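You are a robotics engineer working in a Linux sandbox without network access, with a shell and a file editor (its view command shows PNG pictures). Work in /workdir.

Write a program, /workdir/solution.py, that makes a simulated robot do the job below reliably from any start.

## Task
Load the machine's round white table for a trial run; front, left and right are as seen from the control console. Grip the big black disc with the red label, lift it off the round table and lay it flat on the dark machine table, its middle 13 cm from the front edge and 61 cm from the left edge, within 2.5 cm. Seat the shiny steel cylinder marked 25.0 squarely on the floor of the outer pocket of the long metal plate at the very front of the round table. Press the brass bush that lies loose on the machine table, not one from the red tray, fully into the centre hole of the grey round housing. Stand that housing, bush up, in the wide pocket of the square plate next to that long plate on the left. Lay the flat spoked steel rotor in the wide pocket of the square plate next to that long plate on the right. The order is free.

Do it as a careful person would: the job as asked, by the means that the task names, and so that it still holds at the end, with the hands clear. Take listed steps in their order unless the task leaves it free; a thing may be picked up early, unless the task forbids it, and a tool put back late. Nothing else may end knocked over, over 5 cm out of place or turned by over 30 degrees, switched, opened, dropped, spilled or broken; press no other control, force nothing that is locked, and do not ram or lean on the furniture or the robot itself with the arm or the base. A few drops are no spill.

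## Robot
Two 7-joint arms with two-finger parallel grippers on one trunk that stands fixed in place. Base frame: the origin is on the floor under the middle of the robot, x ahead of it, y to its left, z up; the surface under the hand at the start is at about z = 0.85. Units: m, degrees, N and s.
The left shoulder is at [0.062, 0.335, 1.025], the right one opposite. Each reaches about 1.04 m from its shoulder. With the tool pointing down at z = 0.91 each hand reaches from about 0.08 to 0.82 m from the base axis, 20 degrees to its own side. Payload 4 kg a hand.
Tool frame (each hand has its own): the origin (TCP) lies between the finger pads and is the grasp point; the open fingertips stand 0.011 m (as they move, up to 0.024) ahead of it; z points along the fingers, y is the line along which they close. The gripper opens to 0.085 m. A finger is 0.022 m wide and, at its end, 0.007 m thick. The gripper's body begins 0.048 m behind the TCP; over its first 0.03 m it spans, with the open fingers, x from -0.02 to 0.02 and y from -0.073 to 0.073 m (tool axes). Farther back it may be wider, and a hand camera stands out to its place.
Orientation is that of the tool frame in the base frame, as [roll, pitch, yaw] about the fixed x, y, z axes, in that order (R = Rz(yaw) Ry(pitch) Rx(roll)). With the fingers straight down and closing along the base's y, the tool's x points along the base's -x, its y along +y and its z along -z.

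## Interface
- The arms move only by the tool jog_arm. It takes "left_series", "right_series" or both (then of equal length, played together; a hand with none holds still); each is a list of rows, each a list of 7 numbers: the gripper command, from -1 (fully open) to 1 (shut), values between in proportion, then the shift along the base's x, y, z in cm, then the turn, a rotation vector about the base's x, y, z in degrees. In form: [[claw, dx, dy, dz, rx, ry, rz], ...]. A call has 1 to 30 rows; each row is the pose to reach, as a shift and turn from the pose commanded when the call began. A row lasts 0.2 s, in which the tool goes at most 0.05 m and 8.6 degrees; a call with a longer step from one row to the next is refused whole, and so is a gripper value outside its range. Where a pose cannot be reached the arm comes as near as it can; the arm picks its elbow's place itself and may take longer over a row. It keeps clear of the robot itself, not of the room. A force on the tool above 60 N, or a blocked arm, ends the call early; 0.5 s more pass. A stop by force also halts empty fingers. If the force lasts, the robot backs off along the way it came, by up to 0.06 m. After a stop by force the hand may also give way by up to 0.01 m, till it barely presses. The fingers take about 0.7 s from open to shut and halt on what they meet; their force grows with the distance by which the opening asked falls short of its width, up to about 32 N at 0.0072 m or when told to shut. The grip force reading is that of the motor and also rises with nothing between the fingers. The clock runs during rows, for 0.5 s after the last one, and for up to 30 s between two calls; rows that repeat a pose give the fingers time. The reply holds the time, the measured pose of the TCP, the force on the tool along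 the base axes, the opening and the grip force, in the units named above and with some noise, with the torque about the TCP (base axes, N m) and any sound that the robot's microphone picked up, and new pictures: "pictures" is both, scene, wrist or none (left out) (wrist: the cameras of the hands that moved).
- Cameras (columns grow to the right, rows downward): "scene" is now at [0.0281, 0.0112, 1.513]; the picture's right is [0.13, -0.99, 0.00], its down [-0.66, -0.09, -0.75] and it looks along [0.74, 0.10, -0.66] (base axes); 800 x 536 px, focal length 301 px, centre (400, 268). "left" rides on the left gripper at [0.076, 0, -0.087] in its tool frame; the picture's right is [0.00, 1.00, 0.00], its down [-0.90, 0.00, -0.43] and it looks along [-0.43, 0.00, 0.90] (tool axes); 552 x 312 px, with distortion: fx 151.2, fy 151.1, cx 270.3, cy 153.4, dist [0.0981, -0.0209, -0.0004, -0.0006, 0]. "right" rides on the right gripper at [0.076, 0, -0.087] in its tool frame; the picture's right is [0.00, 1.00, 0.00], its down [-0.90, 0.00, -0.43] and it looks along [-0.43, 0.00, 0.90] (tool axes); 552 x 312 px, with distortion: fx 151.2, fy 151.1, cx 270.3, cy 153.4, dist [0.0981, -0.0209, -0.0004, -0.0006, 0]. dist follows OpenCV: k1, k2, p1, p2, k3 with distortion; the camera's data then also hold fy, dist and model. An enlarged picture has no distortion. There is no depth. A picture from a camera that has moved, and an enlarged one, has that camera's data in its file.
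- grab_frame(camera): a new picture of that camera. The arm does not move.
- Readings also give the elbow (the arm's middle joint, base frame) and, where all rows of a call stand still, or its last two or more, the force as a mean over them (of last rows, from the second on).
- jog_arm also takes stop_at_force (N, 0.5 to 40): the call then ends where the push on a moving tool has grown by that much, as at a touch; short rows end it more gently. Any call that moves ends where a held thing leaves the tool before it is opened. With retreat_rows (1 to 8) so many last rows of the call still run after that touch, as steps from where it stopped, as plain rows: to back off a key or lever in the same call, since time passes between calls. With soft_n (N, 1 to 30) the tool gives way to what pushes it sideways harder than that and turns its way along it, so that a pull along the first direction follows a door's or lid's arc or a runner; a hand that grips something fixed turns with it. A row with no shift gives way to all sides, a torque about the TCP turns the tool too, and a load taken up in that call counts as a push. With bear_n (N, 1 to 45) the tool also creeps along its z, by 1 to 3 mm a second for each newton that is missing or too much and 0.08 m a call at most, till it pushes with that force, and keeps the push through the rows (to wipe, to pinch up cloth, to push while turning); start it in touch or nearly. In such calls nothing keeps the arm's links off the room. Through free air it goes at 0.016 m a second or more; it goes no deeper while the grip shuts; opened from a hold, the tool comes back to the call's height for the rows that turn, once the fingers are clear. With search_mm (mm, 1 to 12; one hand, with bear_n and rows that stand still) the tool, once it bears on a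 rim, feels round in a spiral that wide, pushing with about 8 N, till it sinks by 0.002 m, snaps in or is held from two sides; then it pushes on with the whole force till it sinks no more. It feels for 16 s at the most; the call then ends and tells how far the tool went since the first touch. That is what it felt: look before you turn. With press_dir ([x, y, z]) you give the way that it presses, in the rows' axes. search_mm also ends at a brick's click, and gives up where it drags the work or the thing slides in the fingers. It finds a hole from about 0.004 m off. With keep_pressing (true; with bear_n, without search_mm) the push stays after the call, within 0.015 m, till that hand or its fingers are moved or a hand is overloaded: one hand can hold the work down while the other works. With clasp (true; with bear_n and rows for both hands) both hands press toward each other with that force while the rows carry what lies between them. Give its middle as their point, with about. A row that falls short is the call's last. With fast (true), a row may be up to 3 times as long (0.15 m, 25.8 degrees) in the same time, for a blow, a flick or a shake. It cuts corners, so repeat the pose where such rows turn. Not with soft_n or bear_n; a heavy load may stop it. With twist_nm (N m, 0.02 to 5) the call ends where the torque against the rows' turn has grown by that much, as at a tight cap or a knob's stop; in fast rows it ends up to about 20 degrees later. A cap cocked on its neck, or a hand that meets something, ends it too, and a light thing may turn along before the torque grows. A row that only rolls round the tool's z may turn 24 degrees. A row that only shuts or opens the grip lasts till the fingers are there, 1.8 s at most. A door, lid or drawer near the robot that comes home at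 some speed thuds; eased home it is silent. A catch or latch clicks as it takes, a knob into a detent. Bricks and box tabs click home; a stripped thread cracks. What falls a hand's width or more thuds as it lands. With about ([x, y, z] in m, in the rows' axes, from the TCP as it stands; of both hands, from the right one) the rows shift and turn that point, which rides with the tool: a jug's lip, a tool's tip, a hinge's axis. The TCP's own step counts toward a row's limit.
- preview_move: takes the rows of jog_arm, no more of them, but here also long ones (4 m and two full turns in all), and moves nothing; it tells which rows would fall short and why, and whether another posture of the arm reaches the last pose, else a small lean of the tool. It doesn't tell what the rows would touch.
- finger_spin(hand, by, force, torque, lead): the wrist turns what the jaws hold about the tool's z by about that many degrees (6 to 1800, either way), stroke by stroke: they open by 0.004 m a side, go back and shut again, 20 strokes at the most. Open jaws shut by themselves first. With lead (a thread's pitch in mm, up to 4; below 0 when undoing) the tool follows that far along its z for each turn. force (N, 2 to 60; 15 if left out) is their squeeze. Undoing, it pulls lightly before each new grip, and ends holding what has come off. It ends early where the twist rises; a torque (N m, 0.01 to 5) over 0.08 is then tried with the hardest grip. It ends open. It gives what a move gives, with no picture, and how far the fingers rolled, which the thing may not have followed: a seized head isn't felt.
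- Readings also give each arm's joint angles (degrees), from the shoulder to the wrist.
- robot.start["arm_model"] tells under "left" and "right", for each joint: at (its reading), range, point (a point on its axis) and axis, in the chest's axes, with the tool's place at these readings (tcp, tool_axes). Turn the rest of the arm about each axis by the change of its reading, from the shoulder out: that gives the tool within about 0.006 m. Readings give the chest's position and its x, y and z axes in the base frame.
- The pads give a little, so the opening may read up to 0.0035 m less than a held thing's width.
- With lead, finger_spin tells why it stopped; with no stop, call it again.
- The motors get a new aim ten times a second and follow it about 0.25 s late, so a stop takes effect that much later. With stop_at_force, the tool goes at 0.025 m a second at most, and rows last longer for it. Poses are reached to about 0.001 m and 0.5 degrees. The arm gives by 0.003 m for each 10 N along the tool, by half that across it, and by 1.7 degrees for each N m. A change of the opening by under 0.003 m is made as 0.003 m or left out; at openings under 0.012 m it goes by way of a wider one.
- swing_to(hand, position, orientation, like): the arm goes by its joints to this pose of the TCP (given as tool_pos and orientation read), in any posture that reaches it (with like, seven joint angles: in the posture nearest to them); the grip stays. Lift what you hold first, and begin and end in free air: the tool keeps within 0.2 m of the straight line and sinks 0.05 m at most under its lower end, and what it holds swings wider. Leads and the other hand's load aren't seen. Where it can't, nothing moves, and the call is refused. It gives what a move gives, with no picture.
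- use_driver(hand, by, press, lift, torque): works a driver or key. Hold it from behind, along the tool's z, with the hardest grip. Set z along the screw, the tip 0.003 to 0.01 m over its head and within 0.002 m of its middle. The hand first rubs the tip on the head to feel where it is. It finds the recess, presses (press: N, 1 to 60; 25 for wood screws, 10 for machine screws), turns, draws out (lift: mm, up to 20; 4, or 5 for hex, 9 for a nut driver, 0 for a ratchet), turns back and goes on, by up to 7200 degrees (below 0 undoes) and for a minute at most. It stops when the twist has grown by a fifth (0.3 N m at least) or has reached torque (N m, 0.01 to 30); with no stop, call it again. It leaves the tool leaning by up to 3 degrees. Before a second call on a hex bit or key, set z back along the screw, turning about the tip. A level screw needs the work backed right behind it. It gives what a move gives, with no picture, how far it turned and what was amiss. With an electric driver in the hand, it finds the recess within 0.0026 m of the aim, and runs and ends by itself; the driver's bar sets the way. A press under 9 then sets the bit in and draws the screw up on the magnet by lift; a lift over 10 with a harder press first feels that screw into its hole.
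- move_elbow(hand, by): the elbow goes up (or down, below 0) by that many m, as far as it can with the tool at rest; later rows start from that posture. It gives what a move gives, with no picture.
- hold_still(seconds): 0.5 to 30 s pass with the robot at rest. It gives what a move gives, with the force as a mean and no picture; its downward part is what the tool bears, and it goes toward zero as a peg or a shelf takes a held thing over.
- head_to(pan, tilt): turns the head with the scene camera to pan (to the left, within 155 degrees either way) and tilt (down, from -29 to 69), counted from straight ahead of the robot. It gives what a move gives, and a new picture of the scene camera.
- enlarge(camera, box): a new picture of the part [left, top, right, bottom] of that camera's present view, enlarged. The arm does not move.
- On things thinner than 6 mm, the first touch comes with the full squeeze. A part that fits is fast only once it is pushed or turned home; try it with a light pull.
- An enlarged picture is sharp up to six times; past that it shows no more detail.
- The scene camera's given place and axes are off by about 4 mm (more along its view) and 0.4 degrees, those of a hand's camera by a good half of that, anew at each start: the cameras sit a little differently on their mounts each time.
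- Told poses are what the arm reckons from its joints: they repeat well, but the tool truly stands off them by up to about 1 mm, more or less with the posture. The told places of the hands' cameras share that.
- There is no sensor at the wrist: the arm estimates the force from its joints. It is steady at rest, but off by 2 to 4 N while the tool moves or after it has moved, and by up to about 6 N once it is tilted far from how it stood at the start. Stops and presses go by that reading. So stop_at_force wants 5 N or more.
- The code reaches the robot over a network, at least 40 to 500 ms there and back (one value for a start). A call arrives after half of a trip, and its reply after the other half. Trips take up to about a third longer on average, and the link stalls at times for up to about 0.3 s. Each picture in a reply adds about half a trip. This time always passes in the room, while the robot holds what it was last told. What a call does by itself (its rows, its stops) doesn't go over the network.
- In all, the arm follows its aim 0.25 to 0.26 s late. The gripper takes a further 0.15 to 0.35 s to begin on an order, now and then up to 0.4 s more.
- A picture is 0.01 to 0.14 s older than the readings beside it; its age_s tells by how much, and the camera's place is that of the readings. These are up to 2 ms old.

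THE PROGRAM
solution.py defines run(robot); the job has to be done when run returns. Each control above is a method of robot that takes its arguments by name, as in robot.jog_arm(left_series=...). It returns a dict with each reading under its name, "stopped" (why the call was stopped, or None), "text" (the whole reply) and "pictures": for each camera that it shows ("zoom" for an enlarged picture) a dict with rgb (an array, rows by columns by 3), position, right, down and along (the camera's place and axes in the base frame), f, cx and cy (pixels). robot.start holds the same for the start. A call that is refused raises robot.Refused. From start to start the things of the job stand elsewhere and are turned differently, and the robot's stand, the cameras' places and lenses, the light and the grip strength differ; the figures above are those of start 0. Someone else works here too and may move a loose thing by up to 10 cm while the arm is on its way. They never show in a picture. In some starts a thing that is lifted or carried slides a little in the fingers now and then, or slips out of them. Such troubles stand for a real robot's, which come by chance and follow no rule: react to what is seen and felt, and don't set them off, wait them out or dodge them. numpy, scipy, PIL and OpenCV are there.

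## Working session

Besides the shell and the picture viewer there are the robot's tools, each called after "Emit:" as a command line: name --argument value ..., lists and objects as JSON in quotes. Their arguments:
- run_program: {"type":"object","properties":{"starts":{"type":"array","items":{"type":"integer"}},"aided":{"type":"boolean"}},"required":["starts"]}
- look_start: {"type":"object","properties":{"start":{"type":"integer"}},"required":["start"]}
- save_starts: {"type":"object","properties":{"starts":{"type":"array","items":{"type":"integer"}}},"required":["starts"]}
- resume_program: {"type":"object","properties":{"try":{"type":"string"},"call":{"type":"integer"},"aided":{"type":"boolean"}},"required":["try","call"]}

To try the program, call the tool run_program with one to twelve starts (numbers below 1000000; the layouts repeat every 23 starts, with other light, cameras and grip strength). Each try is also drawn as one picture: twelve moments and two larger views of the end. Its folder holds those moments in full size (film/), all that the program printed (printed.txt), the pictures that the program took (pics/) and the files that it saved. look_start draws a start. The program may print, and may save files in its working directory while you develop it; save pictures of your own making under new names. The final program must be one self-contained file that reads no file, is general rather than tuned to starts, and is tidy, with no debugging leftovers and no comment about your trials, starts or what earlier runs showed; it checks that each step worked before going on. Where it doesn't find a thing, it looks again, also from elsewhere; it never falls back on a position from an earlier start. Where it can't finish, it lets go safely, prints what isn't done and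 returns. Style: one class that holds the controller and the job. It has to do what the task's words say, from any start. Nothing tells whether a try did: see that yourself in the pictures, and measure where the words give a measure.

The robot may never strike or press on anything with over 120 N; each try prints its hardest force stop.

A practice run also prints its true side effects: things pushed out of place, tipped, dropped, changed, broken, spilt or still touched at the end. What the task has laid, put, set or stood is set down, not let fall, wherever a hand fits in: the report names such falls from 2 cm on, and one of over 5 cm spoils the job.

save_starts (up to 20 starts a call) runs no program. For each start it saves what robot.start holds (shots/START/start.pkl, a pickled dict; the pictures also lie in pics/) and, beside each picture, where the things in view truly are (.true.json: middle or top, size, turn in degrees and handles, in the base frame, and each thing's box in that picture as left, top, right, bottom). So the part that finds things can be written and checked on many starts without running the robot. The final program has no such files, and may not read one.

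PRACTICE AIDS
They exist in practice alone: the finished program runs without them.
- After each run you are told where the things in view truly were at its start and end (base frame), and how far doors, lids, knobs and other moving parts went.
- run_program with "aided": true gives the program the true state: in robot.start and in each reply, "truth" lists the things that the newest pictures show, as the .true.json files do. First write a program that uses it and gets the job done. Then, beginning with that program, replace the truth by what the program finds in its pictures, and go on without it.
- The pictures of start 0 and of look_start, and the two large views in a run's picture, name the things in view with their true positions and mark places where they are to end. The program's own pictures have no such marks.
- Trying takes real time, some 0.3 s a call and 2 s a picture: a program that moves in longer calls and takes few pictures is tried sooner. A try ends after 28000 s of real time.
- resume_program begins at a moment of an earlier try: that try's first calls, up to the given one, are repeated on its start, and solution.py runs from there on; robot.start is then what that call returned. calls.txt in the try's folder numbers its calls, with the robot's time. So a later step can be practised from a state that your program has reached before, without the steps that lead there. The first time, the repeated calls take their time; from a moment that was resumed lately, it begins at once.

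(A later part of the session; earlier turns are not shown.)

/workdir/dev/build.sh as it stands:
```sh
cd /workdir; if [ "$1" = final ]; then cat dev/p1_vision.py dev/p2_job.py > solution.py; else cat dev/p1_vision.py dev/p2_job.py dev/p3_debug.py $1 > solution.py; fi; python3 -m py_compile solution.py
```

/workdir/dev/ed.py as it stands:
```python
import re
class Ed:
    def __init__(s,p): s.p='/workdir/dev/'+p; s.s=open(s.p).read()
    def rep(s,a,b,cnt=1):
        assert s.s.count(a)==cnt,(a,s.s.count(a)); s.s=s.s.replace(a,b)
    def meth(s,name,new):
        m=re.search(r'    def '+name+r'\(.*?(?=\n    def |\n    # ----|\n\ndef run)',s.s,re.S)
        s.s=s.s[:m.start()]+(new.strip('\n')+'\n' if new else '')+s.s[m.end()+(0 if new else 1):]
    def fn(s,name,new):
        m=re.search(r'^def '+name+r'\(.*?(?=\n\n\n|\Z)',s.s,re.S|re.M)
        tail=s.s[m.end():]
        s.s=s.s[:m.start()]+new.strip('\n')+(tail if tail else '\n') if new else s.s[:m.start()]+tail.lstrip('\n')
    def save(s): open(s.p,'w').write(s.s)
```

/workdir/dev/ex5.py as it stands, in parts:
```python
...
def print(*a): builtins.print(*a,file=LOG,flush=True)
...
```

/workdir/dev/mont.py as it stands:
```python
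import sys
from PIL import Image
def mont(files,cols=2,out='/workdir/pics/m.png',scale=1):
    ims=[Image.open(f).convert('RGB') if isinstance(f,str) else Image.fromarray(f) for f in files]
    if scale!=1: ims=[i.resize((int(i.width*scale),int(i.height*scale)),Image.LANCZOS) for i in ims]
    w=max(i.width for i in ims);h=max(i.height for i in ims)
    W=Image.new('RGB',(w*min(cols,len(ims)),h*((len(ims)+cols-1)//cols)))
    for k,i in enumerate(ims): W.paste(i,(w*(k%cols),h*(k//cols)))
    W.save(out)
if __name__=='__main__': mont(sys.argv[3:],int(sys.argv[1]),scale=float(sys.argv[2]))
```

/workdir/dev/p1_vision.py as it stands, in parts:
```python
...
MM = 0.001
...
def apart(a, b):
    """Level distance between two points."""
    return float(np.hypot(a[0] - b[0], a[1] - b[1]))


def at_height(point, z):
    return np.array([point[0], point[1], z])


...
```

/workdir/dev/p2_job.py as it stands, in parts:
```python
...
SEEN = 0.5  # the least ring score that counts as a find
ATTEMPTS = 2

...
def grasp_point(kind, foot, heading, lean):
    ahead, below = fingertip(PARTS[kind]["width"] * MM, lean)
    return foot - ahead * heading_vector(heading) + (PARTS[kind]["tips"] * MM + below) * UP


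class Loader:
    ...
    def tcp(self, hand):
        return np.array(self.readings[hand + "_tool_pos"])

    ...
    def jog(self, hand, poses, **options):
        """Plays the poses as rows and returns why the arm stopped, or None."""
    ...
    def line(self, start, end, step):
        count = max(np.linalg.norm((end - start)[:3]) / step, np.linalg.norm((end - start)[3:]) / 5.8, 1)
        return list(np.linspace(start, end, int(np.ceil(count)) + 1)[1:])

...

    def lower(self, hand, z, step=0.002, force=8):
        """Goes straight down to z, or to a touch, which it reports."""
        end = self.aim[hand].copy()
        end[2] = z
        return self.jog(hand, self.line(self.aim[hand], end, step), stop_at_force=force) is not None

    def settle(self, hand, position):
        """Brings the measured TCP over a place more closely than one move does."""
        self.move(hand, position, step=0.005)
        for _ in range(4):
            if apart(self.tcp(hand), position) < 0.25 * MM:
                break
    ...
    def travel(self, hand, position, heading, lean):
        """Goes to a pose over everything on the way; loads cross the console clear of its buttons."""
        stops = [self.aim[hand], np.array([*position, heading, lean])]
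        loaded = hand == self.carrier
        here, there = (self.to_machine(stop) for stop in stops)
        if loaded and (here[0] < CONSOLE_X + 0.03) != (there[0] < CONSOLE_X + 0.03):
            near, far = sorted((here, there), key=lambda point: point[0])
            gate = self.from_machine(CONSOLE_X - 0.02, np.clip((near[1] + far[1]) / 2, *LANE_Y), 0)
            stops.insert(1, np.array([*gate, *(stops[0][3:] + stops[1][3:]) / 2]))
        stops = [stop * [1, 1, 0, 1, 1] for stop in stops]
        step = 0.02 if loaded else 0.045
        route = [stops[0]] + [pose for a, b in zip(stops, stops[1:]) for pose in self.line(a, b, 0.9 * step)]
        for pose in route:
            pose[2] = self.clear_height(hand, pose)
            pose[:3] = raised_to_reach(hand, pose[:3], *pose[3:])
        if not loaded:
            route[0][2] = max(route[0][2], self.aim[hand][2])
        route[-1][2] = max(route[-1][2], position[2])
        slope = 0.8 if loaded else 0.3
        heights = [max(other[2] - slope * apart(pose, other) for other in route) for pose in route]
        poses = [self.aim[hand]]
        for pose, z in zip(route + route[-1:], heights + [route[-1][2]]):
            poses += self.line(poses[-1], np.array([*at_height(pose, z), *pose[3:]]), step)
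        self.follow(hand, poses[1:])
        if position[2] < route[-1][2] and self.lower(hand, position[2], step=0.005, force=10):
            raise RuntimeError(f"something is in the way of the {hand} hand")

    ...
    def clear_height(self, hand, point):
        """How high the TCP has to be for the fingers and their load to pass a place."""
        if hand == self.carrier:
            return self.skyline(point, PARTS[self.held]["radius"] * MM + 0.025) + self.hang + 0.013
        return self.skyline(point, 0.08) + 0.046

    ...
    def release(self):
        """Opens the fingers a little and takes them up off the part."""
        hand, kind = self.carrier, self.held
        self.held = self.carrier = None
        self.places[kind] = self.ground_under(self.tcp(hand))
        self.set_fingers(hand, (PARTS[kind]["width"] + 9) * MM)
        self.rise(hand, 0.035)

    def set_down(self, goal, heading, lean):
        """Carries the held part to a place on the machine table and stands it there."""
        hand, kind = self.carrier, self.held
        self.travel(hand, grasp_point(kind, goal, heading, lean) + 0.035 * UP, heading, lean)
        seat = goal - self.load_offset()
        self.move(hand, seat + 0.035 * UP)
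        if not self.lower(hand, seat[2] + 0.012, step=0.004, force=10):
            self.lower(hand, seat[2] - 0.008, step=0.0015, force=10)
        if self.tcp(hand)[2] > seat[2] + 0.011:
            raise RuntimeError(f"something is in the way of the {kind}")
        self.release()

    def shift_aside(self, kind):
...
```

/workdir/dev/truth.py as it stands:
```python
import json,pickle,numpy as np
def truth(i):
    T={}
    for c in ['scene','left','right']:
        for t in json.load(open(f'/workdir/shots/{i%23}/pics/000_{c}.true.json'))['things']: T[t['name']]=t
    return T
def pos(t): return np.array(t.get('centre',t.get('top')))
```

```bash
cd /workdir && grep -v "search \(disc\|cyl\|rotor\|bush\|housing\)\|fit_foot housing\|enlarge" runs/009_start0/log.txt | cut -c1-190 | sed -n 20,75p; ls runs/009_start0/pics | tail -22 | grep png
```

```text
        = inspect left housing [382.8 -221.2 850.0] -> [386.6 -226.2 850.0]
      = locate left housing -> [386.6 -226.2 850.0]
      #10 jog_a l 26.0 [363.7 -186.6 1045.9] (180,-18,-60) F (0.1,-0.5,1.4) w 85.1 J (36,34,-44,72,29,66,-19)  
      #12 jog_a l 30.9 [415.0 -191.4 925.0] (-179.8,-18,-129.8) F (-1.2,1,0) w 85.1 J (25,60,-62,58,34,75,59)  
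      #14 jog_a l 33.6 [386.1 -227.0 926.9] (179.9,4.9,-129.7) F (-0.1,-1.3,1.7) w 85.1 J (49,61,-48,40,44,93,52)  
      #16 jog_a l 38.4 [353.8 -169.6 925.8] (-179.8,-30.2,-60.1) F (-1.2,0.5,-1.1) w 85.1 J (39,30,-30,104,41,23,-35)  
      #18 jog_a l 42.9 [342.0 -234.3 925.6] (-179.9,-18,10.2) F (0.1,-0.5,1.4) w 85.1 J (68,48,-8,59,25,73,-91)  
      #20 jog_a l 45.6 [387.5 -225.5 927.2] (179.9,4.9,9.9) F (-0.4,-0.2,0.5) w 85.1 J (52,56,-18,42,10,86,-73)  
      = fit_mount (6.1,22.5,1,1.5) [386.6 -226.2 850.0] -> ((-0.001827,-0.0001347,-0.002302,-0.004024,0.003848,-0.001307),[387.7 -225.6 849.4],0.08018)
    #22 jog_a l 52.3 [352.9 723.5 1045.8] (179.8,-15.1,-0.4) F (1.3,1,1.8) w 85.1 J (-55,20,10,84,-18,71,70)  
    #24 jog_a l 57.2 [252.2 162.7 1045.7] (180,-15,-0.3) F (-0.1,1.3,2.2) w 85.1 J (-36,-34,-48,119,-24,71,-4)  
> recover 
> move_disc 
  > pick disc [400.8 158.8 850.0] range(-60, 61, 10)
    > plan_grasp disc [769.8 -131.2 938.0] [400.8 158.8 850.0]
    = plan_grasp disc [769.8 -131.2 938.0] [400.8 158.8 850.0] -> (right,20,0,0)
    #26 jog_a l 61.2 [319.9 600.3 1119.2] (179.9,-10,-0.3) F (-0.9,1,1.7) w 85.1 J (-43,4,10,90,-9,80,55)  
    > calibrate right
      > locate right housing
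        > inspect right housing [387.7 -225.6 850.0]
          #27 jog_a r 64.6 [344.3 -238.8 925.9] (-179.9,-18.1,17.5) F (1.9,0.8,-1.5) w 85.1 J (-20,-2,-36,137,-4,26,4)  
        = inspect right housing [387.7 -225.6 850.0] -> [392.2 -222.7 850.0]
      = locate right housing -> [392.2 -222.7 850.0]
      #29 jog_a r 67.2 [348.6 -236.4 1046.5] (-179.9,-18.1,17.5) F (1.5,0.5,-1.8) w 85.1 J (-22,-14,-30,119,-12,56,15)  
      #31 jog_a r 72.1 [390.6 -267.3 925.9] (-179.9,-18,87.5) F (2,1.4,0.5) w 85.1 J (-16,14,-12,119,-20,50,105)  
      #33 jog_a r 74.8 [392.7 -221.4 927.7] (-179.9,4.9,87.5) F (0.5,0.2,-1.4) w 85.1 J (21,16,0,113,6,54,62)  
      #35 jog_a r 79.5 [330.3 -241.9 989.8] (180,-30.1,17.6) F (2.1,-0.3,-2.8) w 85.1 J (4,-19,-9,141,-11,29,12)  
      #36 jog_a r 80.5 [330.3 -241.9 989.7] (180,-30.1,17.6) F (2.3,-0.5,-2.7) w 85.1 J (4,-19,-9,141,-11,29,12) {'stop_at_force': 10} 
      #38 jog_a r 85.0 [364.8 -186.8 926.0] (-179.9,-18,-52.4) F (0.6,0.5,-0.5) w 85.1 J (-89,-28,-108,118,-12,48,-67)  
      #40 jog_a r 87.8 [393.1 -223.2 927.4] (179.8,4.9,-52.6) F (1,0.9,0.1) w 85.1 J (-126,-24,-122,111,-28,62,-35)  
      = fit_mount (6.1,22.5,1,1.5) [392.2 -222.7 850.0] -> ((0.001095,0.00274,0.002367,-0.0008932,0.001201,-0.00391),[389.4 -224.5 849.8],0.1475)
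    #42 jog_a r 91.9 [320.0 -600.4 1119.6] (-179.8,-9.8,-0.1) F (2.2,0.6,-1.1) w 85.1 J (-115,18,-83,88,13,81,32)  
    > unwind right
      #43 swing r 97.0 [319.9 -599.9 1119.6] (-180,-10,0.2) F (1.1,0.6,-0.9) w 85.1 J (-48,3,6,90,-8,80,54)  
    > locate right disc
      > inspect right disc [769.8 -131.2 938.0]
        #44 jog_a r 101.6 [726.2 -143.4 1040.7] (-180,-18,15.5) F (0.8,0.7,-2.1) w 85.1 J (13,42,-8,48,6,72,-3)  
        = search knob [769.8 -131.2 938.0] 0.03 -> ([781.3 -134.7 934.0],0.9858)
        = fit_foot knob [781.3 -134.7 938.0] -> [781.3 -134.5 938.0]
        #46 jog_a r 103.7 [736.6 -146.7 1039.9] (180,-18,15) F (0.9,1.9,0) w 85.1 J (12,44,-7,45,6,73,-3)  
        = search knob [781.3 -134.5 938.0] 0.03 -> ([781.3 -134.5 934.0],0.9841)
        = fit_foot knob [781.3 -134.5 938.0] -> [781.5 -134.5 938.0]
      = inspect right disc [769.8 -131.2 938.0] -> [781.5 -134.5 938.0]
    = locate right disc -> [781.5 -134.5 938.0]
    > plan_grasp disc [781.5 -134.5 938.0] [400.8 158.8 850.0]
    = plan_grasp disc [781.5 -134.5 938.0] [400.8 158.8 850.0] -> (right,24,0,0)
    #48 jog_a r 106.4 [737.1 -146.7 1040.4] (180,-18.1,15) F (1.7,0.6,-0.6) w 36.3 J (12,44,-7,45,6,73,-3)  
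    #49 jog_a r 108.4 [777.1 -134.8 1040.1] (-179.9,-24,-0.3) F (1.3,0,-2.3) w 36.3 J (18,47,-1,41,8,69,-20)  
    #50 jog_a r 109.8 [777.2 -134.7 1027.4] (-179.9,-24,-0.3) F (1.9,0.4,-0.8) w 36.3 J (18,47,-1,43,8,67,-20) {'stop_at_force': 10} 
    > sight right knob [781.5 -134.5 938.0]
      = search knob [781.5 -134.5 938.0] 0.01 -> ([781.9 -134.5 938.0],0.8236)
      = fit_foot knob [781.9 -134.5 938.0] -> [781.6 -134.6 938.0]
    = sight right knob [781.5 -134.5 938.0] -> [781.6 -134.6 938.0]
    #52 jog_a r 113.2 [776.8 -134.2 1009.1] (-179.9,-24.2,-0.3) F (1,-0.4,3) w 36.3 J (18,47,0,47,9,64,-21) {'stop_at_force': 8} 
    #53 jog_a r 114.4 [776.8 -134.2 1009.1] (-179.9,-24.1,-0.3) F (1.3,-0.3,2.5) w 36.3 J (18,47,0,46,9,64,-21)  
    #54 jog_a r 116.6 [776.5 -134.9 1010.3] (-179.9,-24,-0.3) F (0.6,0.6,3.3) w 22.9 J (18,47,0,46,9,64,-21)  
051_zoom.png
053_zoom.png
059_zoom.png
062_zoom.png
067_zoom.png
076_zoom.png
079_zoom.png
083_zoom.png
086_zoom.png
090_zoom.png
093_zoom.png
```

```bash
cd /workdir && sed -n '/#54 /,/#62 /p' runs/009_start0/log.txt | cut -c1-190; python3 dev/mont.py 3 0.5 runs/009_start0/pics/0{51,53,59,62}_zoom.png runs/009_start0/pics/0{67,76}_zoom.png; ls runs/009_start0/pics | grep png | tr '\n' ' '; tail -22 runs/009_start0/calls.txt | cut -c1-100 | head -12
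```

```text
    #54 jog_a r 116.6 [776.5 -134.9 1010.3] (-179.9,-24,-0.3) F (0.6,0.6,3.3) w 22.9 J (18,47,0,46,9,64,-21)  
    #55 jog_a r 118.3 [776.5 -135.1 1018.8] (-179.9,-23.7,-0.3) F (1.7,0.3,-7.5) w 22.9 J (18,47,-1,44,8,66,-20)  
       TRUE disc [0.78, -0.136, 0.976] 0 [0.947, 1.004]
  = pick disc [400.8 158.8 850.0] range(-60, 61, 10) -> (right,0,24)
  > set_down [400.8 158.8 850.0] 0 24
    #56 jog_a r 125.1 [432.9 103.2 1003.0] (180,-23.8,-0.3) F (1,0.5,-7.9) w 22.9 J (61,29,2,81,23,60,-70)  
       TRUE disc [0.436, 0.103, 0.96] 0 [0.931, 0.988]
    #57 jog_a r 127.7 [396.1 159.0 957.5] (-179.9,-23.7,-0.3) F (1,1.2,-6.3) w 22.9 J (68,36,2,78,24,59,-78)  
       TRUE disc [0.4, 0.159, 0.914] 0 [0.886, 0.942]
    > load_offset 
      > sight right knob [400.8 159.0 885.2]
        #58 enlarge right
           TRUE disc [0.4, 0.158, 0.914] 0 [0.886, 0.942]
        = search knob [400.8 159.0 885.2] 0.01 -> ([410.8 167.4 885.2],0.2049)
        !! sight RuntimeError('the knob is not where it should be')
      !! load_offset RuntimeError('the knob is not where it should be')
    !! set_down RuntimeError('the knob is not where it should be')
  !! move_disc RuntimeError('the knob is not where it should be')
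> recover 
  #59 jog_a r 129.6 [396.0 158.6 967.3] (-179.9,-23.7,-0.3) F (1.1,1.2,-8.9) w 22.9 J (68,35,2,77,24,60,-77)  
     TRUE disc [0.4, 0.158, 0.924] 0 [0.896, 0.952]
  > free_spot disc [396.0 158.6 967.3]
  = free_spot disc [396.0 158.6 967.3] -> [400.8 148.8 850.0]
  > set_down [400.8 148.8 850.0] 0 24
    #60 jog_a r 131.2 [395.7 148.4 957.1] (-179.9,-23.7,-0.3) F (1.6,1.5,-7.2) w 22.9 J (67,34,2,80,24,58,-78)  
       TRUE disc [0.399, 0.148, 0.914] 0 [0.886, 0.942]
    > load_offset 
      > sight right knob [400.4 148.4 884.8]
        #61 enlarge right
        = search knob [400.4 148.4 884.8] 0.01 -> ([410.4 157.2 884.8],0.2187)
        !! sight RuntimeError('the knob is not where it should be')
      !! load_offset RuntimeError('the knob is not where it should be')
    !! set_down RuntimeError('the knob is not where it should be')
  !! recover RuntimeError('the knob is not where it should be')
> recover 
  #62 jog_a r 133.0 [396.4 148.6 967.8] (-179.9,-23.7,-0.3) F (1,0.8,-7.5) w 22.9 J (67,34,2,79,24,59,-77)  
000_left.png 000_right.png 000_scene.png 005_scene.png 006_zoom.png 007_zoom.png 008_zoom.png 009_zoom.png 012_zoom.png 014_zoom.png 017_zoom.png 019_zoom.png 022_zoom.png 024_zoom.png 027_zoom.png 030_zoom.png 032_zoom.png 037_zoom.png 039_zoom.png 042_zoom.png 044_zoom.png 048_zoom.png 051_zoom.png 053_zoom.png 059_zoom.png 062_zoom.png 067_zoom.png 076_zoom.png 079_zoom.png 083_zoom.png 086_zoom.png 090_zoom.png 093_zoom.png 52 113.2 s jog_arm
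53 114.4 s jog_arm
54 116.6 s jog_arm
55 118.3 s jog_arm
56 125.1 s jog_arm
57 127.7 s jog_arm
58 128.0 s enlarge
59 129.6 s jog_arm
60 131.2 s jog_arm
61 131.4 s enlarge
62 133.0 s jog_arm
63 134.6 s jog_arm
```

View /workdir/pics/m.png

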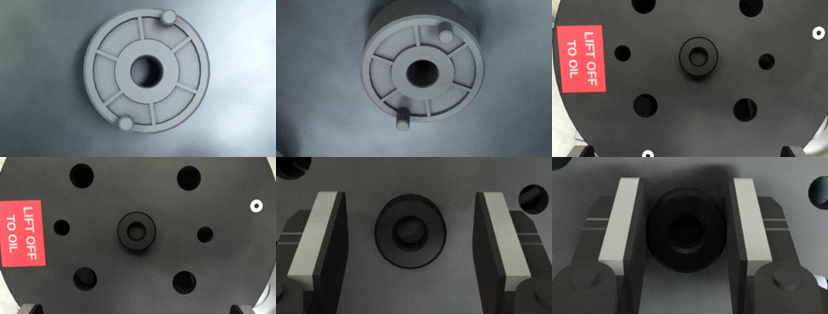

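```bash
cd /workdir && python3 - <<'E'
import sys; sys.path.insert(0,'dev')
from ed import Ed
e=Ed('p2_job.py')
e.meth('set_down','''
    def set_down(self, goal, heading, lean):
        """Carries the held part to a place on the machine table and stands it there."""
        hand, kind = self.carrier, self.held
        seat = at_height(grasp_point(kind, goal, heading, lean), goal[2] + self.hang)
        self.travel(hand, at_height(seat, self.clear_height(hand, seat)), heading, lean)
        if not self.lower(hand, seat[2] + 0.012, step=0.004, force=10):
            self.lower(hand, seat[2] - 0.008, step=0.0015, force=10)
        if self.tcp(hand)[2] > seat[2] + 0.011:
            raise RuntimeError(f"something is in the way of the {kind}")
        self.release()
''')
e.meth('lower','''
    def lower(self, hand, z, step=0.002, force=8):
        """Goes straight down to z, or to a touch, which it reports."""
        end = self.aim[hand].copy()
        end[2] = z
        stopped = self.jog(hand, self.line(self.aim[hand], end, step), stop_at_force=force)
        if stopped and apart(self.tcp(hand), end) < 3 * MM:
            end[2] = self.tcp(hand)[2]
            self.aim[hand] = end
        return stopped is not None
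''')
e.rep("if position[2] < route[-1][2] and","if position[2] < route[-1][2] - MM and")
e.save()
E
sh dev/build.sh
cat > dev/lg.sh <<'E'
# usage: lg.sh RUN FROM TO  (call numbers)
sed -n "/#$2 /,/#$3 /p" /workdir/runs/$1*/log.txt | grep -v "enlarge\|= fit_foot\|> sight\|> inspect\|> locate\|> plan_grasp\|= locate\|> load_offset" | sed 's/^ *//; s/jog_a //; s/stop_at_force/saf/' | cut -c1-${4:-170}
E
```

```text
(no output)
```

Emit:
run_program --starts '[0]' --aided true

```text
start 0: the program ran to its end; ended at 380 s after 175 calls; force stops 0; side effects: none; picture: runs/010_start0/film.png
truly, at the start (base frame, m): disc middle [0.78, -0.135, 0.967], turned -90.0 degrees; machine table front top [0.398, -0.14, 0.85], turned -90.0 degrees; setting master middle [0.413, -0.113, 0.862], turned -38.0 degrees; first housing nest top [0.732, -0.1, 0.93], turned 180.0 degrees; tall housing middle [0.388, -0.225, 0.865], turned -74.0 degrees; sixth wide nest top [0.76, 0.038, 0.929], turned 150.0 degrees; rotor middle [0.4, -0.525, 0.856], turned -21.0 degrees; first wide nest top [0.76, -0.239, 0.929], turned -150.0 degrees; brass bush middle [0.45, -0.24, 0.856], turned -90.0 degrees; index button middle [0.606, -0.3, 0.911], slid to -0.0 (shut 0.0, open 0.005); ram button middle [0.606, -0.355, 0.911], slid to -0.0 (shut 0.0, open 0.005); gauge button middle [0.606, -0.41, 0.911], slid to -0.0 (shut 0.0, open 0.005); cycle button middle [0.606, -0.465, 0.911], slid to -0.0 (shut 0.0, open 0.005); reset button middle [0.606, -0.52, 0.911], slid to -0.0 (shut 0.0, open 0.005)
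truly, at the end (base frame, m): disc middle [0.4, 0.159, 0.878], turned -90.0 degrees; machine table front top [0.398, -0.14, 0.85], turned -90.0 degrees; setting master middle [0.732, -0.1, 0.942], turned -40.0 degrees; first housing nest top [0.732, -0.1, 0.93], turned 180.0 degrees; tall housing middle [0.759, 0.039, 0.944], turned -81.0 degrees; sixth wide nest top [0.76, 0.038, 0.929], turned 150.0 degrees; rotor middle [0.759, -0.239, 0.935], turned 10.0 degrees; first wide nest top [0.76, -0.239, 0.929], turned -150.0 degrees; emergency stop middle [0.606, -0.585, 0.932], slid to 0.0 (shut 0.0, open 0.008); lamp switch middle [0.606, -0.66, 0.916], turned to 90.0 degrees (shut 0.0, open 90.0); reset button middle [0.606, -0.52, 0.911], slid to -0.0 (shut 0.0, open 0.005); housing middle [0.585, 0.584, 0.867], turned -6.0 degrees; housing middle [0.585, 0.645, 0.867], turned -43.0 degrees; brass bush middle [0.568, 0.499, 0.86], turned -90.0 degrees; cycle button middle [0.606, -0.465, 0.911], slid to -0.0 (shut 0.0, open 0.005); housing middle [0.585, 0.706, 0.867], turned -80.0 degrees
truly, parts that move: index button slides from 0 (shut) to 5 (open) mm: -0 at the start, -0 to -0 on the way, -0 at the end; ram button slides from 0 (shut) to 5 (open) mm: -0 at the start, -0 to -0 on the way, -0 at the end; gauge button slides from 0 (shut) to 5 (open) mm: -0 at the start, -0 to -0 on the way, -0 at the end; cycle button slides from 0 (shut) to 5 (open) mm: -0 at the start, -0 to -0 on the way, -0 at the end; reset button slides from 0 (shut) to 5 (open) mm: -0 at the start, -0 to -0 on the way, -0 at the end; emergency stop slides from 0 (shut) to 8 (open) mm: 0 at the start, 0 to 0 on the way, 0 at the end; lamp switch turns from 0 (shut) to 90 (open) degrees: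 90 at the start, 90 to 90 on the way, 90 at the end; round table turns from 0 (shut) to 360 (open) degrees: -0 at the start, -0 to -0 on the way, -0 at the end
```

```bash
cd /workdir && sh dev/lg.sh 010 72 112 150 | grep -v "= search"
```

```text
#72 r 159.1 [413.4 -112.0 895.6] (179.9,-16.3,-19.8) F (0.4,0.7,-4.8) w 48.0 J (35,21,-10,115,29,40,-85)  
TRUE setting master [0.413, -0.112, 0.874] 0 [0.862, 0.887]
= pick cylinder [734.8 -101.2 930.0] (52,-22) -> (right,-22,16)
#73 r 165.1 [683.0 -80.5 1012.6] (179.9,-16.1,-21.7) F (1,-0.2,-5) w 48.0 J (24,46,-9,47,19,78,-54)  
TRUE setting master [0.682, -0.081, 0.991] 0 [0.979, 1.004]
#74 r 166.1 [683.3 -79.5 1009.1] (179.9,-16.1,-21.7) F (0.6,0.2,-3.3) w 48.0 J (24,46,-9,47,19,78,-54) {'saf': 10} 
TRUE setting master [0.683, -0.08, 0.988] 0 [0.975, 1.001]
TRUE setting master [0.683, -0.08, 0.988] 0 [0.976, 1.001]
= sight right outer pocket [734.8 -101.2 930.0] -> [733.2 -99.6 930.0]
TRUE setting master [0.683, -0.08, 0.989] 0 [0.976, 1.001]
= sight right cylinder [684.0 -79.8 975.4] -> [684.5 -79.5 975.4]
= load_offset  -> [1.2 -0.0 -33.7]
#77 r 168.6 [732.2 -99.1 1009.5] (179.9,-16.1,-21.7) F (0.5,0.8,-5) w 48.0 J (22,53,-8,32,18,84,-48)  
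TRUE setting master [0.732, -0.099, 0.988] 0 [0.976, 1.001]
#78 r 170.6 [732.6 -99.3 981.3] (179.9,-16.1,-21.7) F (-0.1,0.8,-4.4) w 48.0 J (22,53,-8,37,18,79,-49) {'saf': 8} 
TRUE setting master [0.732, -0.1, 0.96] 0 [0.948, 0.973]
> settle right [732.0 -99.5 981.7]
#79 r 171.7 [732.5 -99.1 981.7] (179.9,-16.1,-21.7) F (-0.2,0.7,-4.5) w 48.0 J (22,53,-8,37,18,79,-49)  
TRUE setting master [0.732, -0.099, 0.961] 0 [0.948, 0.973]
#80 r 172.9 [731.8 -99.1 981.6] (179.9,-16.1,-21.7) F (0.2,1,-5.3) w 48.0 J (22,53,-8,38,18,79,-49)  
TRUE setting master [0.731, -0.099, 0.96] 0 [0.948, 0.973]
#81 r 174.1 [731.8 -99.1 981.4] (179.9,-16.1,-21.7) F (0.1,0.9,-5.3) w 48.0 J (22,53,-8,38,18,79,-49)  
#82 r 175.3 [732.0 -100.1 981.4] (179.9,-16.1,-21.7) F (0.7,0.7,-4.9) w 48.0 J (21,53,-8,38,18,79,-49)  
TRUE setting master [0.731, -0.1, 0.96] 0 [0.948, 0.973]
#83 r 176.5 [732.0 -100.0 981.3] (179.9,-16.1,-21.7) F (0.8,0.5,-4.9) w 48.0 J (21,53,-8,38,18,79,-49)  
#84 r 180.3 [732.3 -99.6 972.8] (180,-16.1,-21.7) F (-0.1,2,-2.1) w 48.0 J (21,53,-8,39,18,78,-50) {'saf': 8} stopped in row 15 (right hand): the forc
TRUE setting master [0.732, -0.1, 0.951] 0 [0.939, 0.964]
#85 r 185.9 [732.4 -100.0 963.9] (179.7,-16.5,-21.9) F (1.1,2.3,-2.7) w 48.0 J (22,53,-7,41,19,76,-50) {'bear_n': 12, 'search_mm': 3} stopped in row 4
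TRUE setting master [0.732, -0.1, 0.943] 0 [0.93, 0.955]
> release 
#86 r 187.5 [732.4 -100.0 963.9] (179.7,-16.5,-21.9) F (0.8,1.2,-1.3) w 57.2 J (22,53,-7,41,19,76,-50)  
TRUE setting master [0.732, -0.1, 0.942] 0 [0.93, 0.955]
#87 r 189.3 [732.9 -99.9 998.7] (179.7,-16.5,-21.9) F (0.4,0.2,-1) w 57.2 J (22,53,-7,34,18,82,-48)  
#88 r 191.0 [732.9 -100.0 998.6] (179.7,-16.5,-21.9) F (0.2,0.2,-1.1) w 85.1 J (22,53,-7,34,18,82,-48)  
#89 r 194.0 [690.4 -114.3 1011.7] (179.7,-18.1,19.1) F (1.8,1,-1.1) w 85.1 J (9,40,-21,60,16,64,-9)  
= inspect right cylinder [733.2 -99.6 930.0] -> [733.6 -99.8 930.0]
> recover 
> load_pocket rotor
> pick rotor [762.9 -239.7 929.0] (30,-60)
= plan_grasp rotor [392.8 -517.2 850.0] [762.9 -239.7 929.0] -> (right,12,0,30)
#91 r 198.5 [352.7 -494.8 915.4] (179.8,-18.1,-29.2) F (0.4,0.6,-1.3) w 85.1 J (-30,4,0,134,0,24,0)  
= inspect right rotor [392.8 -517.2 850.0] -> [401.4 -525.0 850.0]
= plan_grasp rotor [401.4 -525.0 850.0] [762.9 -239.7 929.0] -> (right,12,0,30)
#93 r 200.9 [352.9 -494.6 915.4] (179.8,-18.1,-29.2) F (0.4,0.6,-1.1) w 68.4 J (-29,4,0,134,0,24,0)  
#94 r 203.5 [401.7 -524.6 915.6] (179.9,-12,-0.1) F (-0.1,0.1,-0.8) w 68.4 J (-42,15,-9,118,-7,37,39)  
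#95 r 205.3 [401.5 -524.5 890.9] (179.9,-12,-0.1) F (0.7,-1.1,-0.6) w 68.4 J (-42,18,-9,120,-7,33,40) {'saf': 10} 
= sight right rotor [401.4 -525.0 850.0] -> [402.4 -525.0 850.0]
#97 r 208.0 [401.1 -525.0 872.7] (179.9,-12,-0.1) F (-0.2,2,-0.9) w 68.4 J (-42,20,-9,121,-8,29,40) {'saf': 8} 
#98 r 210.0 [401.1 -524.9 872.8] (179.9,-12,-0.1) F (-0.3,2,-1) w 53.7 J (-42,20,-9,121,-8,29,40)  
#99 r 211.8 [401.8 -524.8 884.8] (179.9,-12,-0.1) F (0.4,0.4,-2.7) w 53.7 J (-42,19,-9,120,-7,31,40)  
TRUE rotor [0.4, -0.525, 0.868] 0 [0.862, 0.874]
= pick rotor [762.9 -239.7 929.0] (30,-60) -> (right,30,12)
#100 r 218.6 [598.9 -240.2 973.4] (179.6,-12,21.4) F (1.3,0.7,-2) w 53.7 J (-1,28,-15,85,6,56,8)  
TRUE rotor [0.598, -0.241, 0.957] 0 [0.95, 0.963]
#101 r 221.6 [715.4 -267.6 1001.9] (179.6,-12,30.1) F (0.1,0.3,-1.3) w 53.7 J (-3,44,-16,52,7,74,22)  
TRUE rotor [0.714, -0.268, 0.985] 0 [0.979, 0.991]
#102 r 222.6 [715.9 -267.4 998.8] (179.6,-12,30.1) F (0.5,0.9,-1) w 53.7 J (-3,44,-16,52,7,74,22) {'saf': 10} 
TRUE rotor [0.715, -0.268, 0.982] 0 [0.976, 0.988]
= sight right wide pocket [762.9 -239.7 929.0] -> [761.4 -238.5 929.0]
= sight right rotor [716.0 -267.3 976.0] -> [716.8 -267.6 976.0]
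= load_offset  -> [0.9 -0.2 -22.8]
#105 r 225.1 [760.3 -238.2 998.8] (179.6,-12,30.1) F (1.8,-0.2,-0.7) w 53.7 J (2,53,-14,34,7,82,21)  
TRUE rotor [0.759, -0.239, 0.982] 0 [0.976, 0.988]
#106 r 227.1 [760.9 -238.2 968.9] (179.6,-12,30.1) F (1.3,0,-1.5) w 53.7 J (1,53,-14,39,7,77,20) {'saf': 8} 
TRUE rotor [0.76, -0.239, 0.952] 0 [0.946, 0.958]
> settle right [760.4 -238.3 969.8]
#107 r 228.3 [760.8 -238.2 969.6] (179.6,-12,30.1) F (1.3,0,-1.4) w 53.7 J (1,53,-14,39,7,77,20)  
TRUE rotor [0.76, -0.239, 0.953] 0 [0.947, 0.959]
#108 r 229.5 [760.8 -238.2 969.5] (179.6,-12,30.1) F (1.1,0.2,-1.4) w 53.7 J (1,53,-14,39,7,77,20)  
TRUE rotor [0.76, -0.239, 0.953] 0 [0.946, 0.959]
#109 r 230.7 [760.8 -238.2 969.5] (179.6,-12,30.1) F (1.3,0.2,-1.4) w 53.7 J (1,53,-14,39,7,77,20)  
#110 r 231.9 [760.1 -238.4 969.8] (179.6,-12,30.1) F (0.8,1,-2.2) w 53.7 J (1,53,-14,40,7,77,21)  
TRUE rotor [0.759, -0.239, 0.953] 0 [0.947, 0.959]
#111 r 233.0 [760.0 -238.6 969.5] (179.6,-12,30.1) F (0.6,1.1,-2.1) w 53.7 J (1,53,-14,40,7,77,21)  
TRUE rotor [0.759, -0.24, 0.953] 0 [0.947, 0.959]
#112 r 235.2 [760.2 -237.9 960.0] (179.6,-12,30.1) F (1.1,-0.5,-2.3) w 53.7 J (1,53,-14,41,7,75,20) {'saf': 8} 
```

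View /workdir/runs/010_start0/film.png

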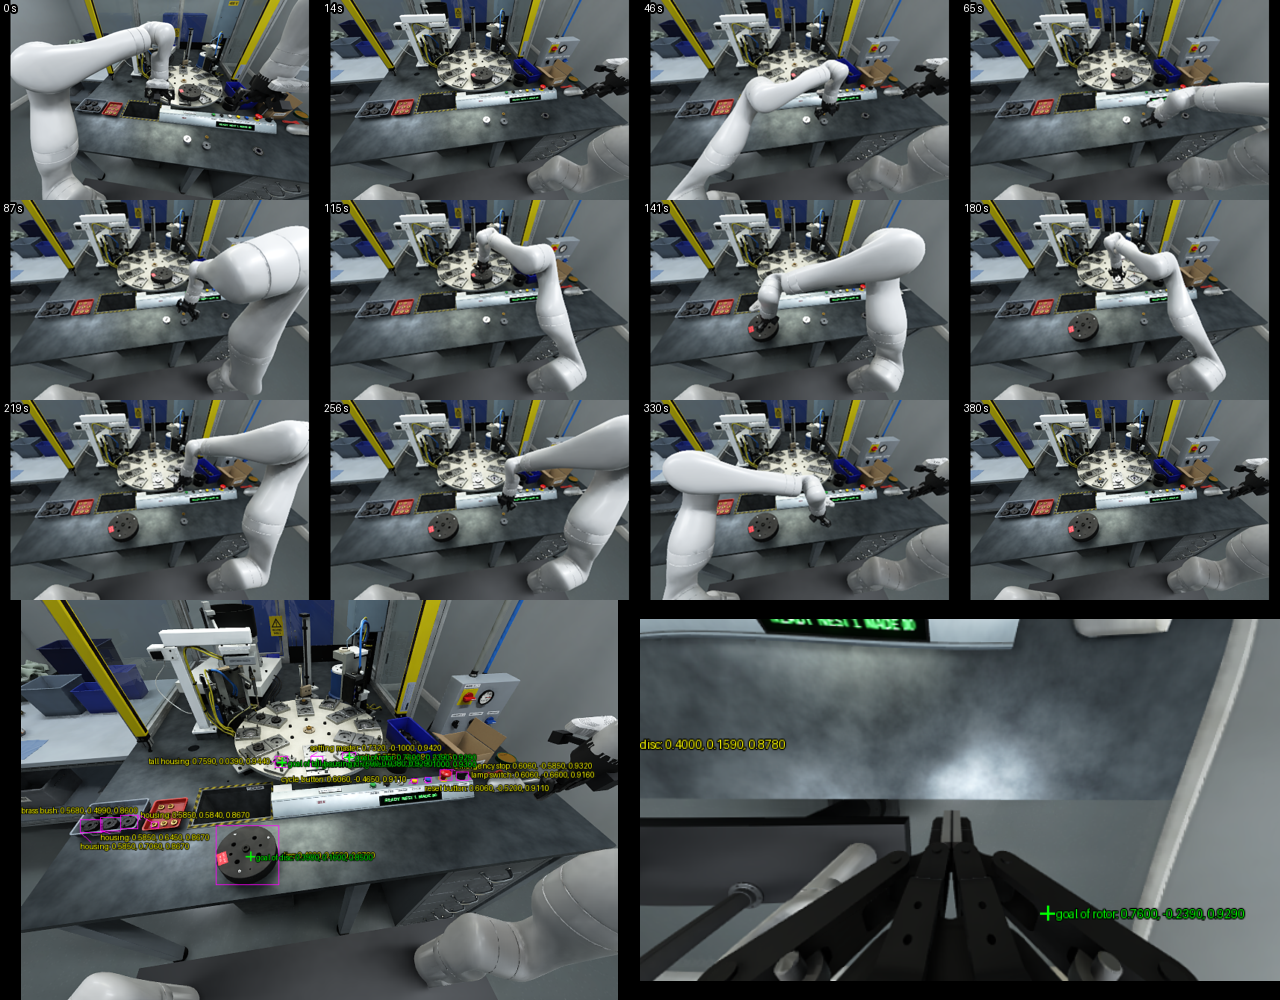

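```bash
cd /workdir && sh dev/lg.sh 010 120 150 175 | grep -v "= search" | sed 's/ J ([^)]*)//'; grep -n "heard" runs/010_start0/log.txt | cut -c1-30; tail -12 runs/010_start0/log.txt | cut -c1-150
```

```text
= stud_bearing [389.4 -224.5 850.0] -> 106
> pick bush [389.4 -224.5 850.0] (-89,-74,-59,91)
= plan_grasp bush [443.8 -236.2 850.0] [389.4 -224.5 850.0] -> (right,0,-30,-59)
#121 r 250.0 [400.3 -246.7 925.3] (179.8,-18,14) F (0.4,0,-1) w 85.1  
= inspect right bush [443.8 -236.2 850.0] -> [451.7 -239.6 850.0]
= plan_grasp bush [451.7 -239.6 850.0] [389.4 -224.5 850.0] -> (right,0,-50,-59)
#123 r 252.7 [400.2 -246.7 925.4] (179.8,-18,14) F (0.4,0,-1) w 35.6  
#124 r 256.5 [452.1 -239.5 925.8] (179.9,0.1,-49.9) F (-0.2,0.6,1.1) w 35.6  
#125 r 258.7 [451.9 -239.1 894.2] (179.8,0.1,-49.8) F (0.9,1.9,0) w 35.6 {'saf': 10} 
= sight right bush [451.7 -239.6 850.0] -> [451.8 -240.1 850.0]
#127 r 261.1 [451.5 -238.9 878.4] (179.8,0.1,-49.8) F (1.2,-0.1,0.3) w 35.6 {'saf': 8} 
#128 r 263.1 [451.5 -238.9 878.5] (179.9,0.1,-49.8) F (1.2,-0.1,0.3) w 20.5  
TRUE brass bush [0.451, -0.239, 0.857] 0 [0.85, 0.863]
#129 r 264.9 [452.4 -239.2 890.5] (179.9,0.1,-49.8) F (2,1.3,-0.2) w 20.5  
TRUE brass bush [0.452, -0.239, 0.869] 0 [0.862, 0.875]
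= pick bush [389.4 -224.5 850.0] (-89,-74,-59,91) -> (right,-59,0)
#130 r 267.3 [389.7 -224.8 920.9] (179.7,-0.2,-58.8) F (1.1,-0.8,-1.1) w 20.5  
TRUE brass bush [0.389, -0.225, 0.899] 1 [0.892, 0.906]
TRUE brass bush [0.389, -0.225, 0.899] 1 [0.893, 0.906]
= sight right housing [389.4 -224.5 850.0] -> [389.8 -225.2 850.0]
TRUE brass bush [0.39, -0.225, 0.899] 1 [0.893, 0.906]
= sight right bush [389.7 -224.8 892.4] -> [391.2 -224.7 892.4]
= load_offset  -> [1.5 0.1 -28.5]
#133 r 270.0 [389.5 -224.2 906.6] (179.7,-0.2,-58.8) F (1.3,0.5,1) w 20.5 {'saf': 8} 
TRUE brass bush [0.389, -0.225, 0.885] 1 [0.878, 0.891]
> settle right [388.3 -225.2 907.0]
#134 r 271.2 [388.5 -224.4 906.4] (179.7,-0.3,-58.8) F (1.6,1.2,0.1) w 20.5  
TRUE brass bush [0.388, -0.225, 0.885] 1 [0.878, 0.891]
#135 r 272.4 [388.3 -225.3 906.6] (179.7,-0.3,-58.8) F (1.5,1,0.2) w 20.5  
TRUE brass bush [0.388, -0.226, 0.885] 1 [0.878, 0.891]
#136 r 275.6 [389.0 -225.2 900.4] (179.7,-0.2,-58.8) F (1,0.2,0.5) w 20.5 {'saf': 8} stopped in row 13 (right hand): the force on the tool changed by
TRUE brass bush [0.389, -0.225, 0.878] 1 [0.872, 0.885]
#137 r 293.0 [386.9 -223.8 896.0] (179.9,-0.1,-58.8) F (0.2,1.9,6.6) w 20.5 {'bear_n': 12, 'search_mm': 3} 
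TRUE tall housing [0.387, -0.224, 0.865] 0 [0.85, 0.88]
TRUE brass bush [0.387, -0.224, 0.874] 0 [0.867, 0.881]
> release 
#138 r 295.4 [386.5 -224.0 896.0] (179.8,-0.1,-58.8) F (3.1,0.6,-0.9) w 30.4  
TRUE tall housing [0.386, -0.224, 0.865] 0 [0.85, 0.88]
TRUE brass bush [0.386, -0.224, 0.874] 0 [0.868, 0.881]
#139 r 297.2 [387.6 -224.4 927.7] (179.9,-0.1,-58.8) F (1.3,0.2,-0.7) w 30.4  
> recover 
> press_bush 
#140 r 299.6 [387.5 -224.5 927.5] (179.8,-0.1,-58.8) F (1.2,0.1,-0.7) w 85.1  
#141 r 303.8 [347.3 -240.4 929.6] (179.5,-18.1,17.6) F (2.4,-0.1,-1.6) w 85.1  
= inspect right bushed housing [389.8 -225.2 850.0] -> [387.7 -223.9 850.0]
#143 r 306.6 [347.3 -240.3 929.5] (179.5,-18.1,17.6) F (2.5,0,-1.6) w 0.0  
#144 r 308.8 [388.2 -224.6 922.4] (179.6,0.3,17.5) F (-0.4,0.2,0.1) w 0.0  
#145 r 310.1 [388.3 -225.2 911.2] (179.6,0.3,17.4) F (1.1,0.7,0.9) w 0.0 {'saf': 10} 
#146 r 313.6 [388.3 -225.0 904.4] (179.6,0.3,17.4) F (0.9,1.1,-0.3) w 0.0 {'saf': 8} stopped in row 13 (right hand): the force on the tool changed by 
TRUE brass bush [0.386, -0.224, 0.874] 0 [0.867, 0.881]
#147 r 317.4 [388.9 -224.8 902.7] (179.5,0.1,17.4) F (-7.3,-2.5,36.9) w 0.0 {'bear_n': 38} heard: snap
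TRUE tall housing [0.387, -0.224, 0.865] 0 [0.85, 0.88]
TRUE brass bush [0.387, -0.224, 0.873] 0 [0.866, 0.879]
#148 r 319.1 [388.1 -225.0 921.1] (179.6,0.2,17.4) F (-0.5,0.5,-0.5) w 0.0  
#149 r 320.5 [389.3 -224.9 937.8] (179.6,0.2,17.4) F (1.3,-0.4,0.1) w 0.0  
> recover 
> load_pocket bushed housing
> pick bushed housing [762.9 37.3 929.0] (-30,60)
= plan_grasp bushed housing [387.7 -223.9 850.0] [762.9 37.3 929.0] -> (left,20,-30,-30)
#150 r 324.1 [319.7 -600.0 1119.6] (179.6,-10.3,0.2) F (0,1,0.1) w 0.0  
403:  #147 jog_a r 317.4 [388.
    #170 jog_a l 368.7 [757.2 39.8 992.2] (179.8,-20.1,-30.1) F (2.3,-0.3,1.3) w 57.6 J (13,56,-31,36,25,73,0)  
    #171 jog_a l 369.9 [757.2 39.5 997.5] (179.8,-20.2,-30.1) F (1.6,1.4,1.3) w 57.6 J (13,56,-31,35,25,74,0)  
  > inspect left bushed housing [759.9 37.6 929.0]
    #172 jog_a l 371.9 [757.3 39.3 997.8] (179.8,-20.2,-30.1) F (1.2,0.9,1.2) w 85.1 J (13,56,-31,34,25,74,0)  
    #173 jog_a l 374.0 [717.7 55.3 1011.9] (179.8,-18,-22.4) F (-0.1,-0.6,-0.7) w 85.1 J (13,49,-29,45,24,72,-11)  
    #174 enlarge left
    = search bushed housing [759.9 37.6 929.0] 0.03 -> ([758.9 38.6 933.0],0.8607)
    = fit_foot bushed housing [758.9 38.6 929.0] -> [758.9 38.3 929.0]
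  = inspect left bushed housing [759.9 37.6 929.0] -> [758.9 38.3 929.0]
> recover 
#175 jog_a l 379.4 [319.8 599.9 1120.0] (-179.9,-10,0.2) F (1.7,1.7,1.6) w 85.1 J (-64,4,-12,90,-7,80,52)  
cpu 7.210860994
```

```bash
cd /workdir && cat > dev/sm.py <<'E'
import sys,glob,re,os,numpy as np
sys.path.insert(0,'/workdir/dev')
from truth import truth,pos
lo=int(sys.argv[1]); hi=int(sys.argv[2]) if len(sys.argv)>2 else 9999
for d in sorted(glob.glob('/workdir/runs/*_start*')):
    n=int(os.path.basename(d)[:3]); st=int(d.split('start')[-1].split('_')[0])
    if not lo<=n<=hi or not os.path.exists(d+'/log.txt'): continue
    L=open(d+'/log.txt').read(); last={}
    for m in re.finditer(r'TRUE ([a-z ]+) (\[.*?\]) (\d+) (\[.*?\])',L): last[m[1]]=(np.array(eval(m[2])),int(m[3]),eval(m[4]))
    d0=pos(truth(st)['disc'])[:2]-[.78,-.135]
    G={'disc':(.398,.16),'setting master':(.732,-.1),'tall housing':(.76,.0385),'rotor':(.76,-.2385),'brass bush':(.76,.0385)}
    out=[]
    for k,g in G.items():
        if k in last:
            c,t,z=last[k]; e=(c[:2]-d0-g)*1000
            out.append(f'{k.split()[-1][:4]} {e[0]:.0f},{e[1]:.0f} z{z[0]*1000:.0f}'+(f' t{t}' if t else ''))
    t=re.findall(r'#(\d+) \w+ [lr] ([\d.]+)',L)
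    print(n,'s%d'%st,' | '.join(out),'| t',t[-1][1] if t else '', 'snap' if 'snap' in L else 'NOSNAP','srch',L.count("'search_mm'"),'troubles',len(open(d+'/printed.txt').read().strip().splitlines()))
E
python3 dev/sm.py 10; sed -i 's/^ATTEMPTS = 2/ATTEMPTS = 3/' dev/p2_job.py; sh dev/build.sh
```

```text
10 s0 disc 2,-1 z850 | mast 0,0 z930 | hous -1,1 z929 | roto -1,-1 z929 | bush -1,1 z945 | t 379.4 snap srch 2 troubles 0
```

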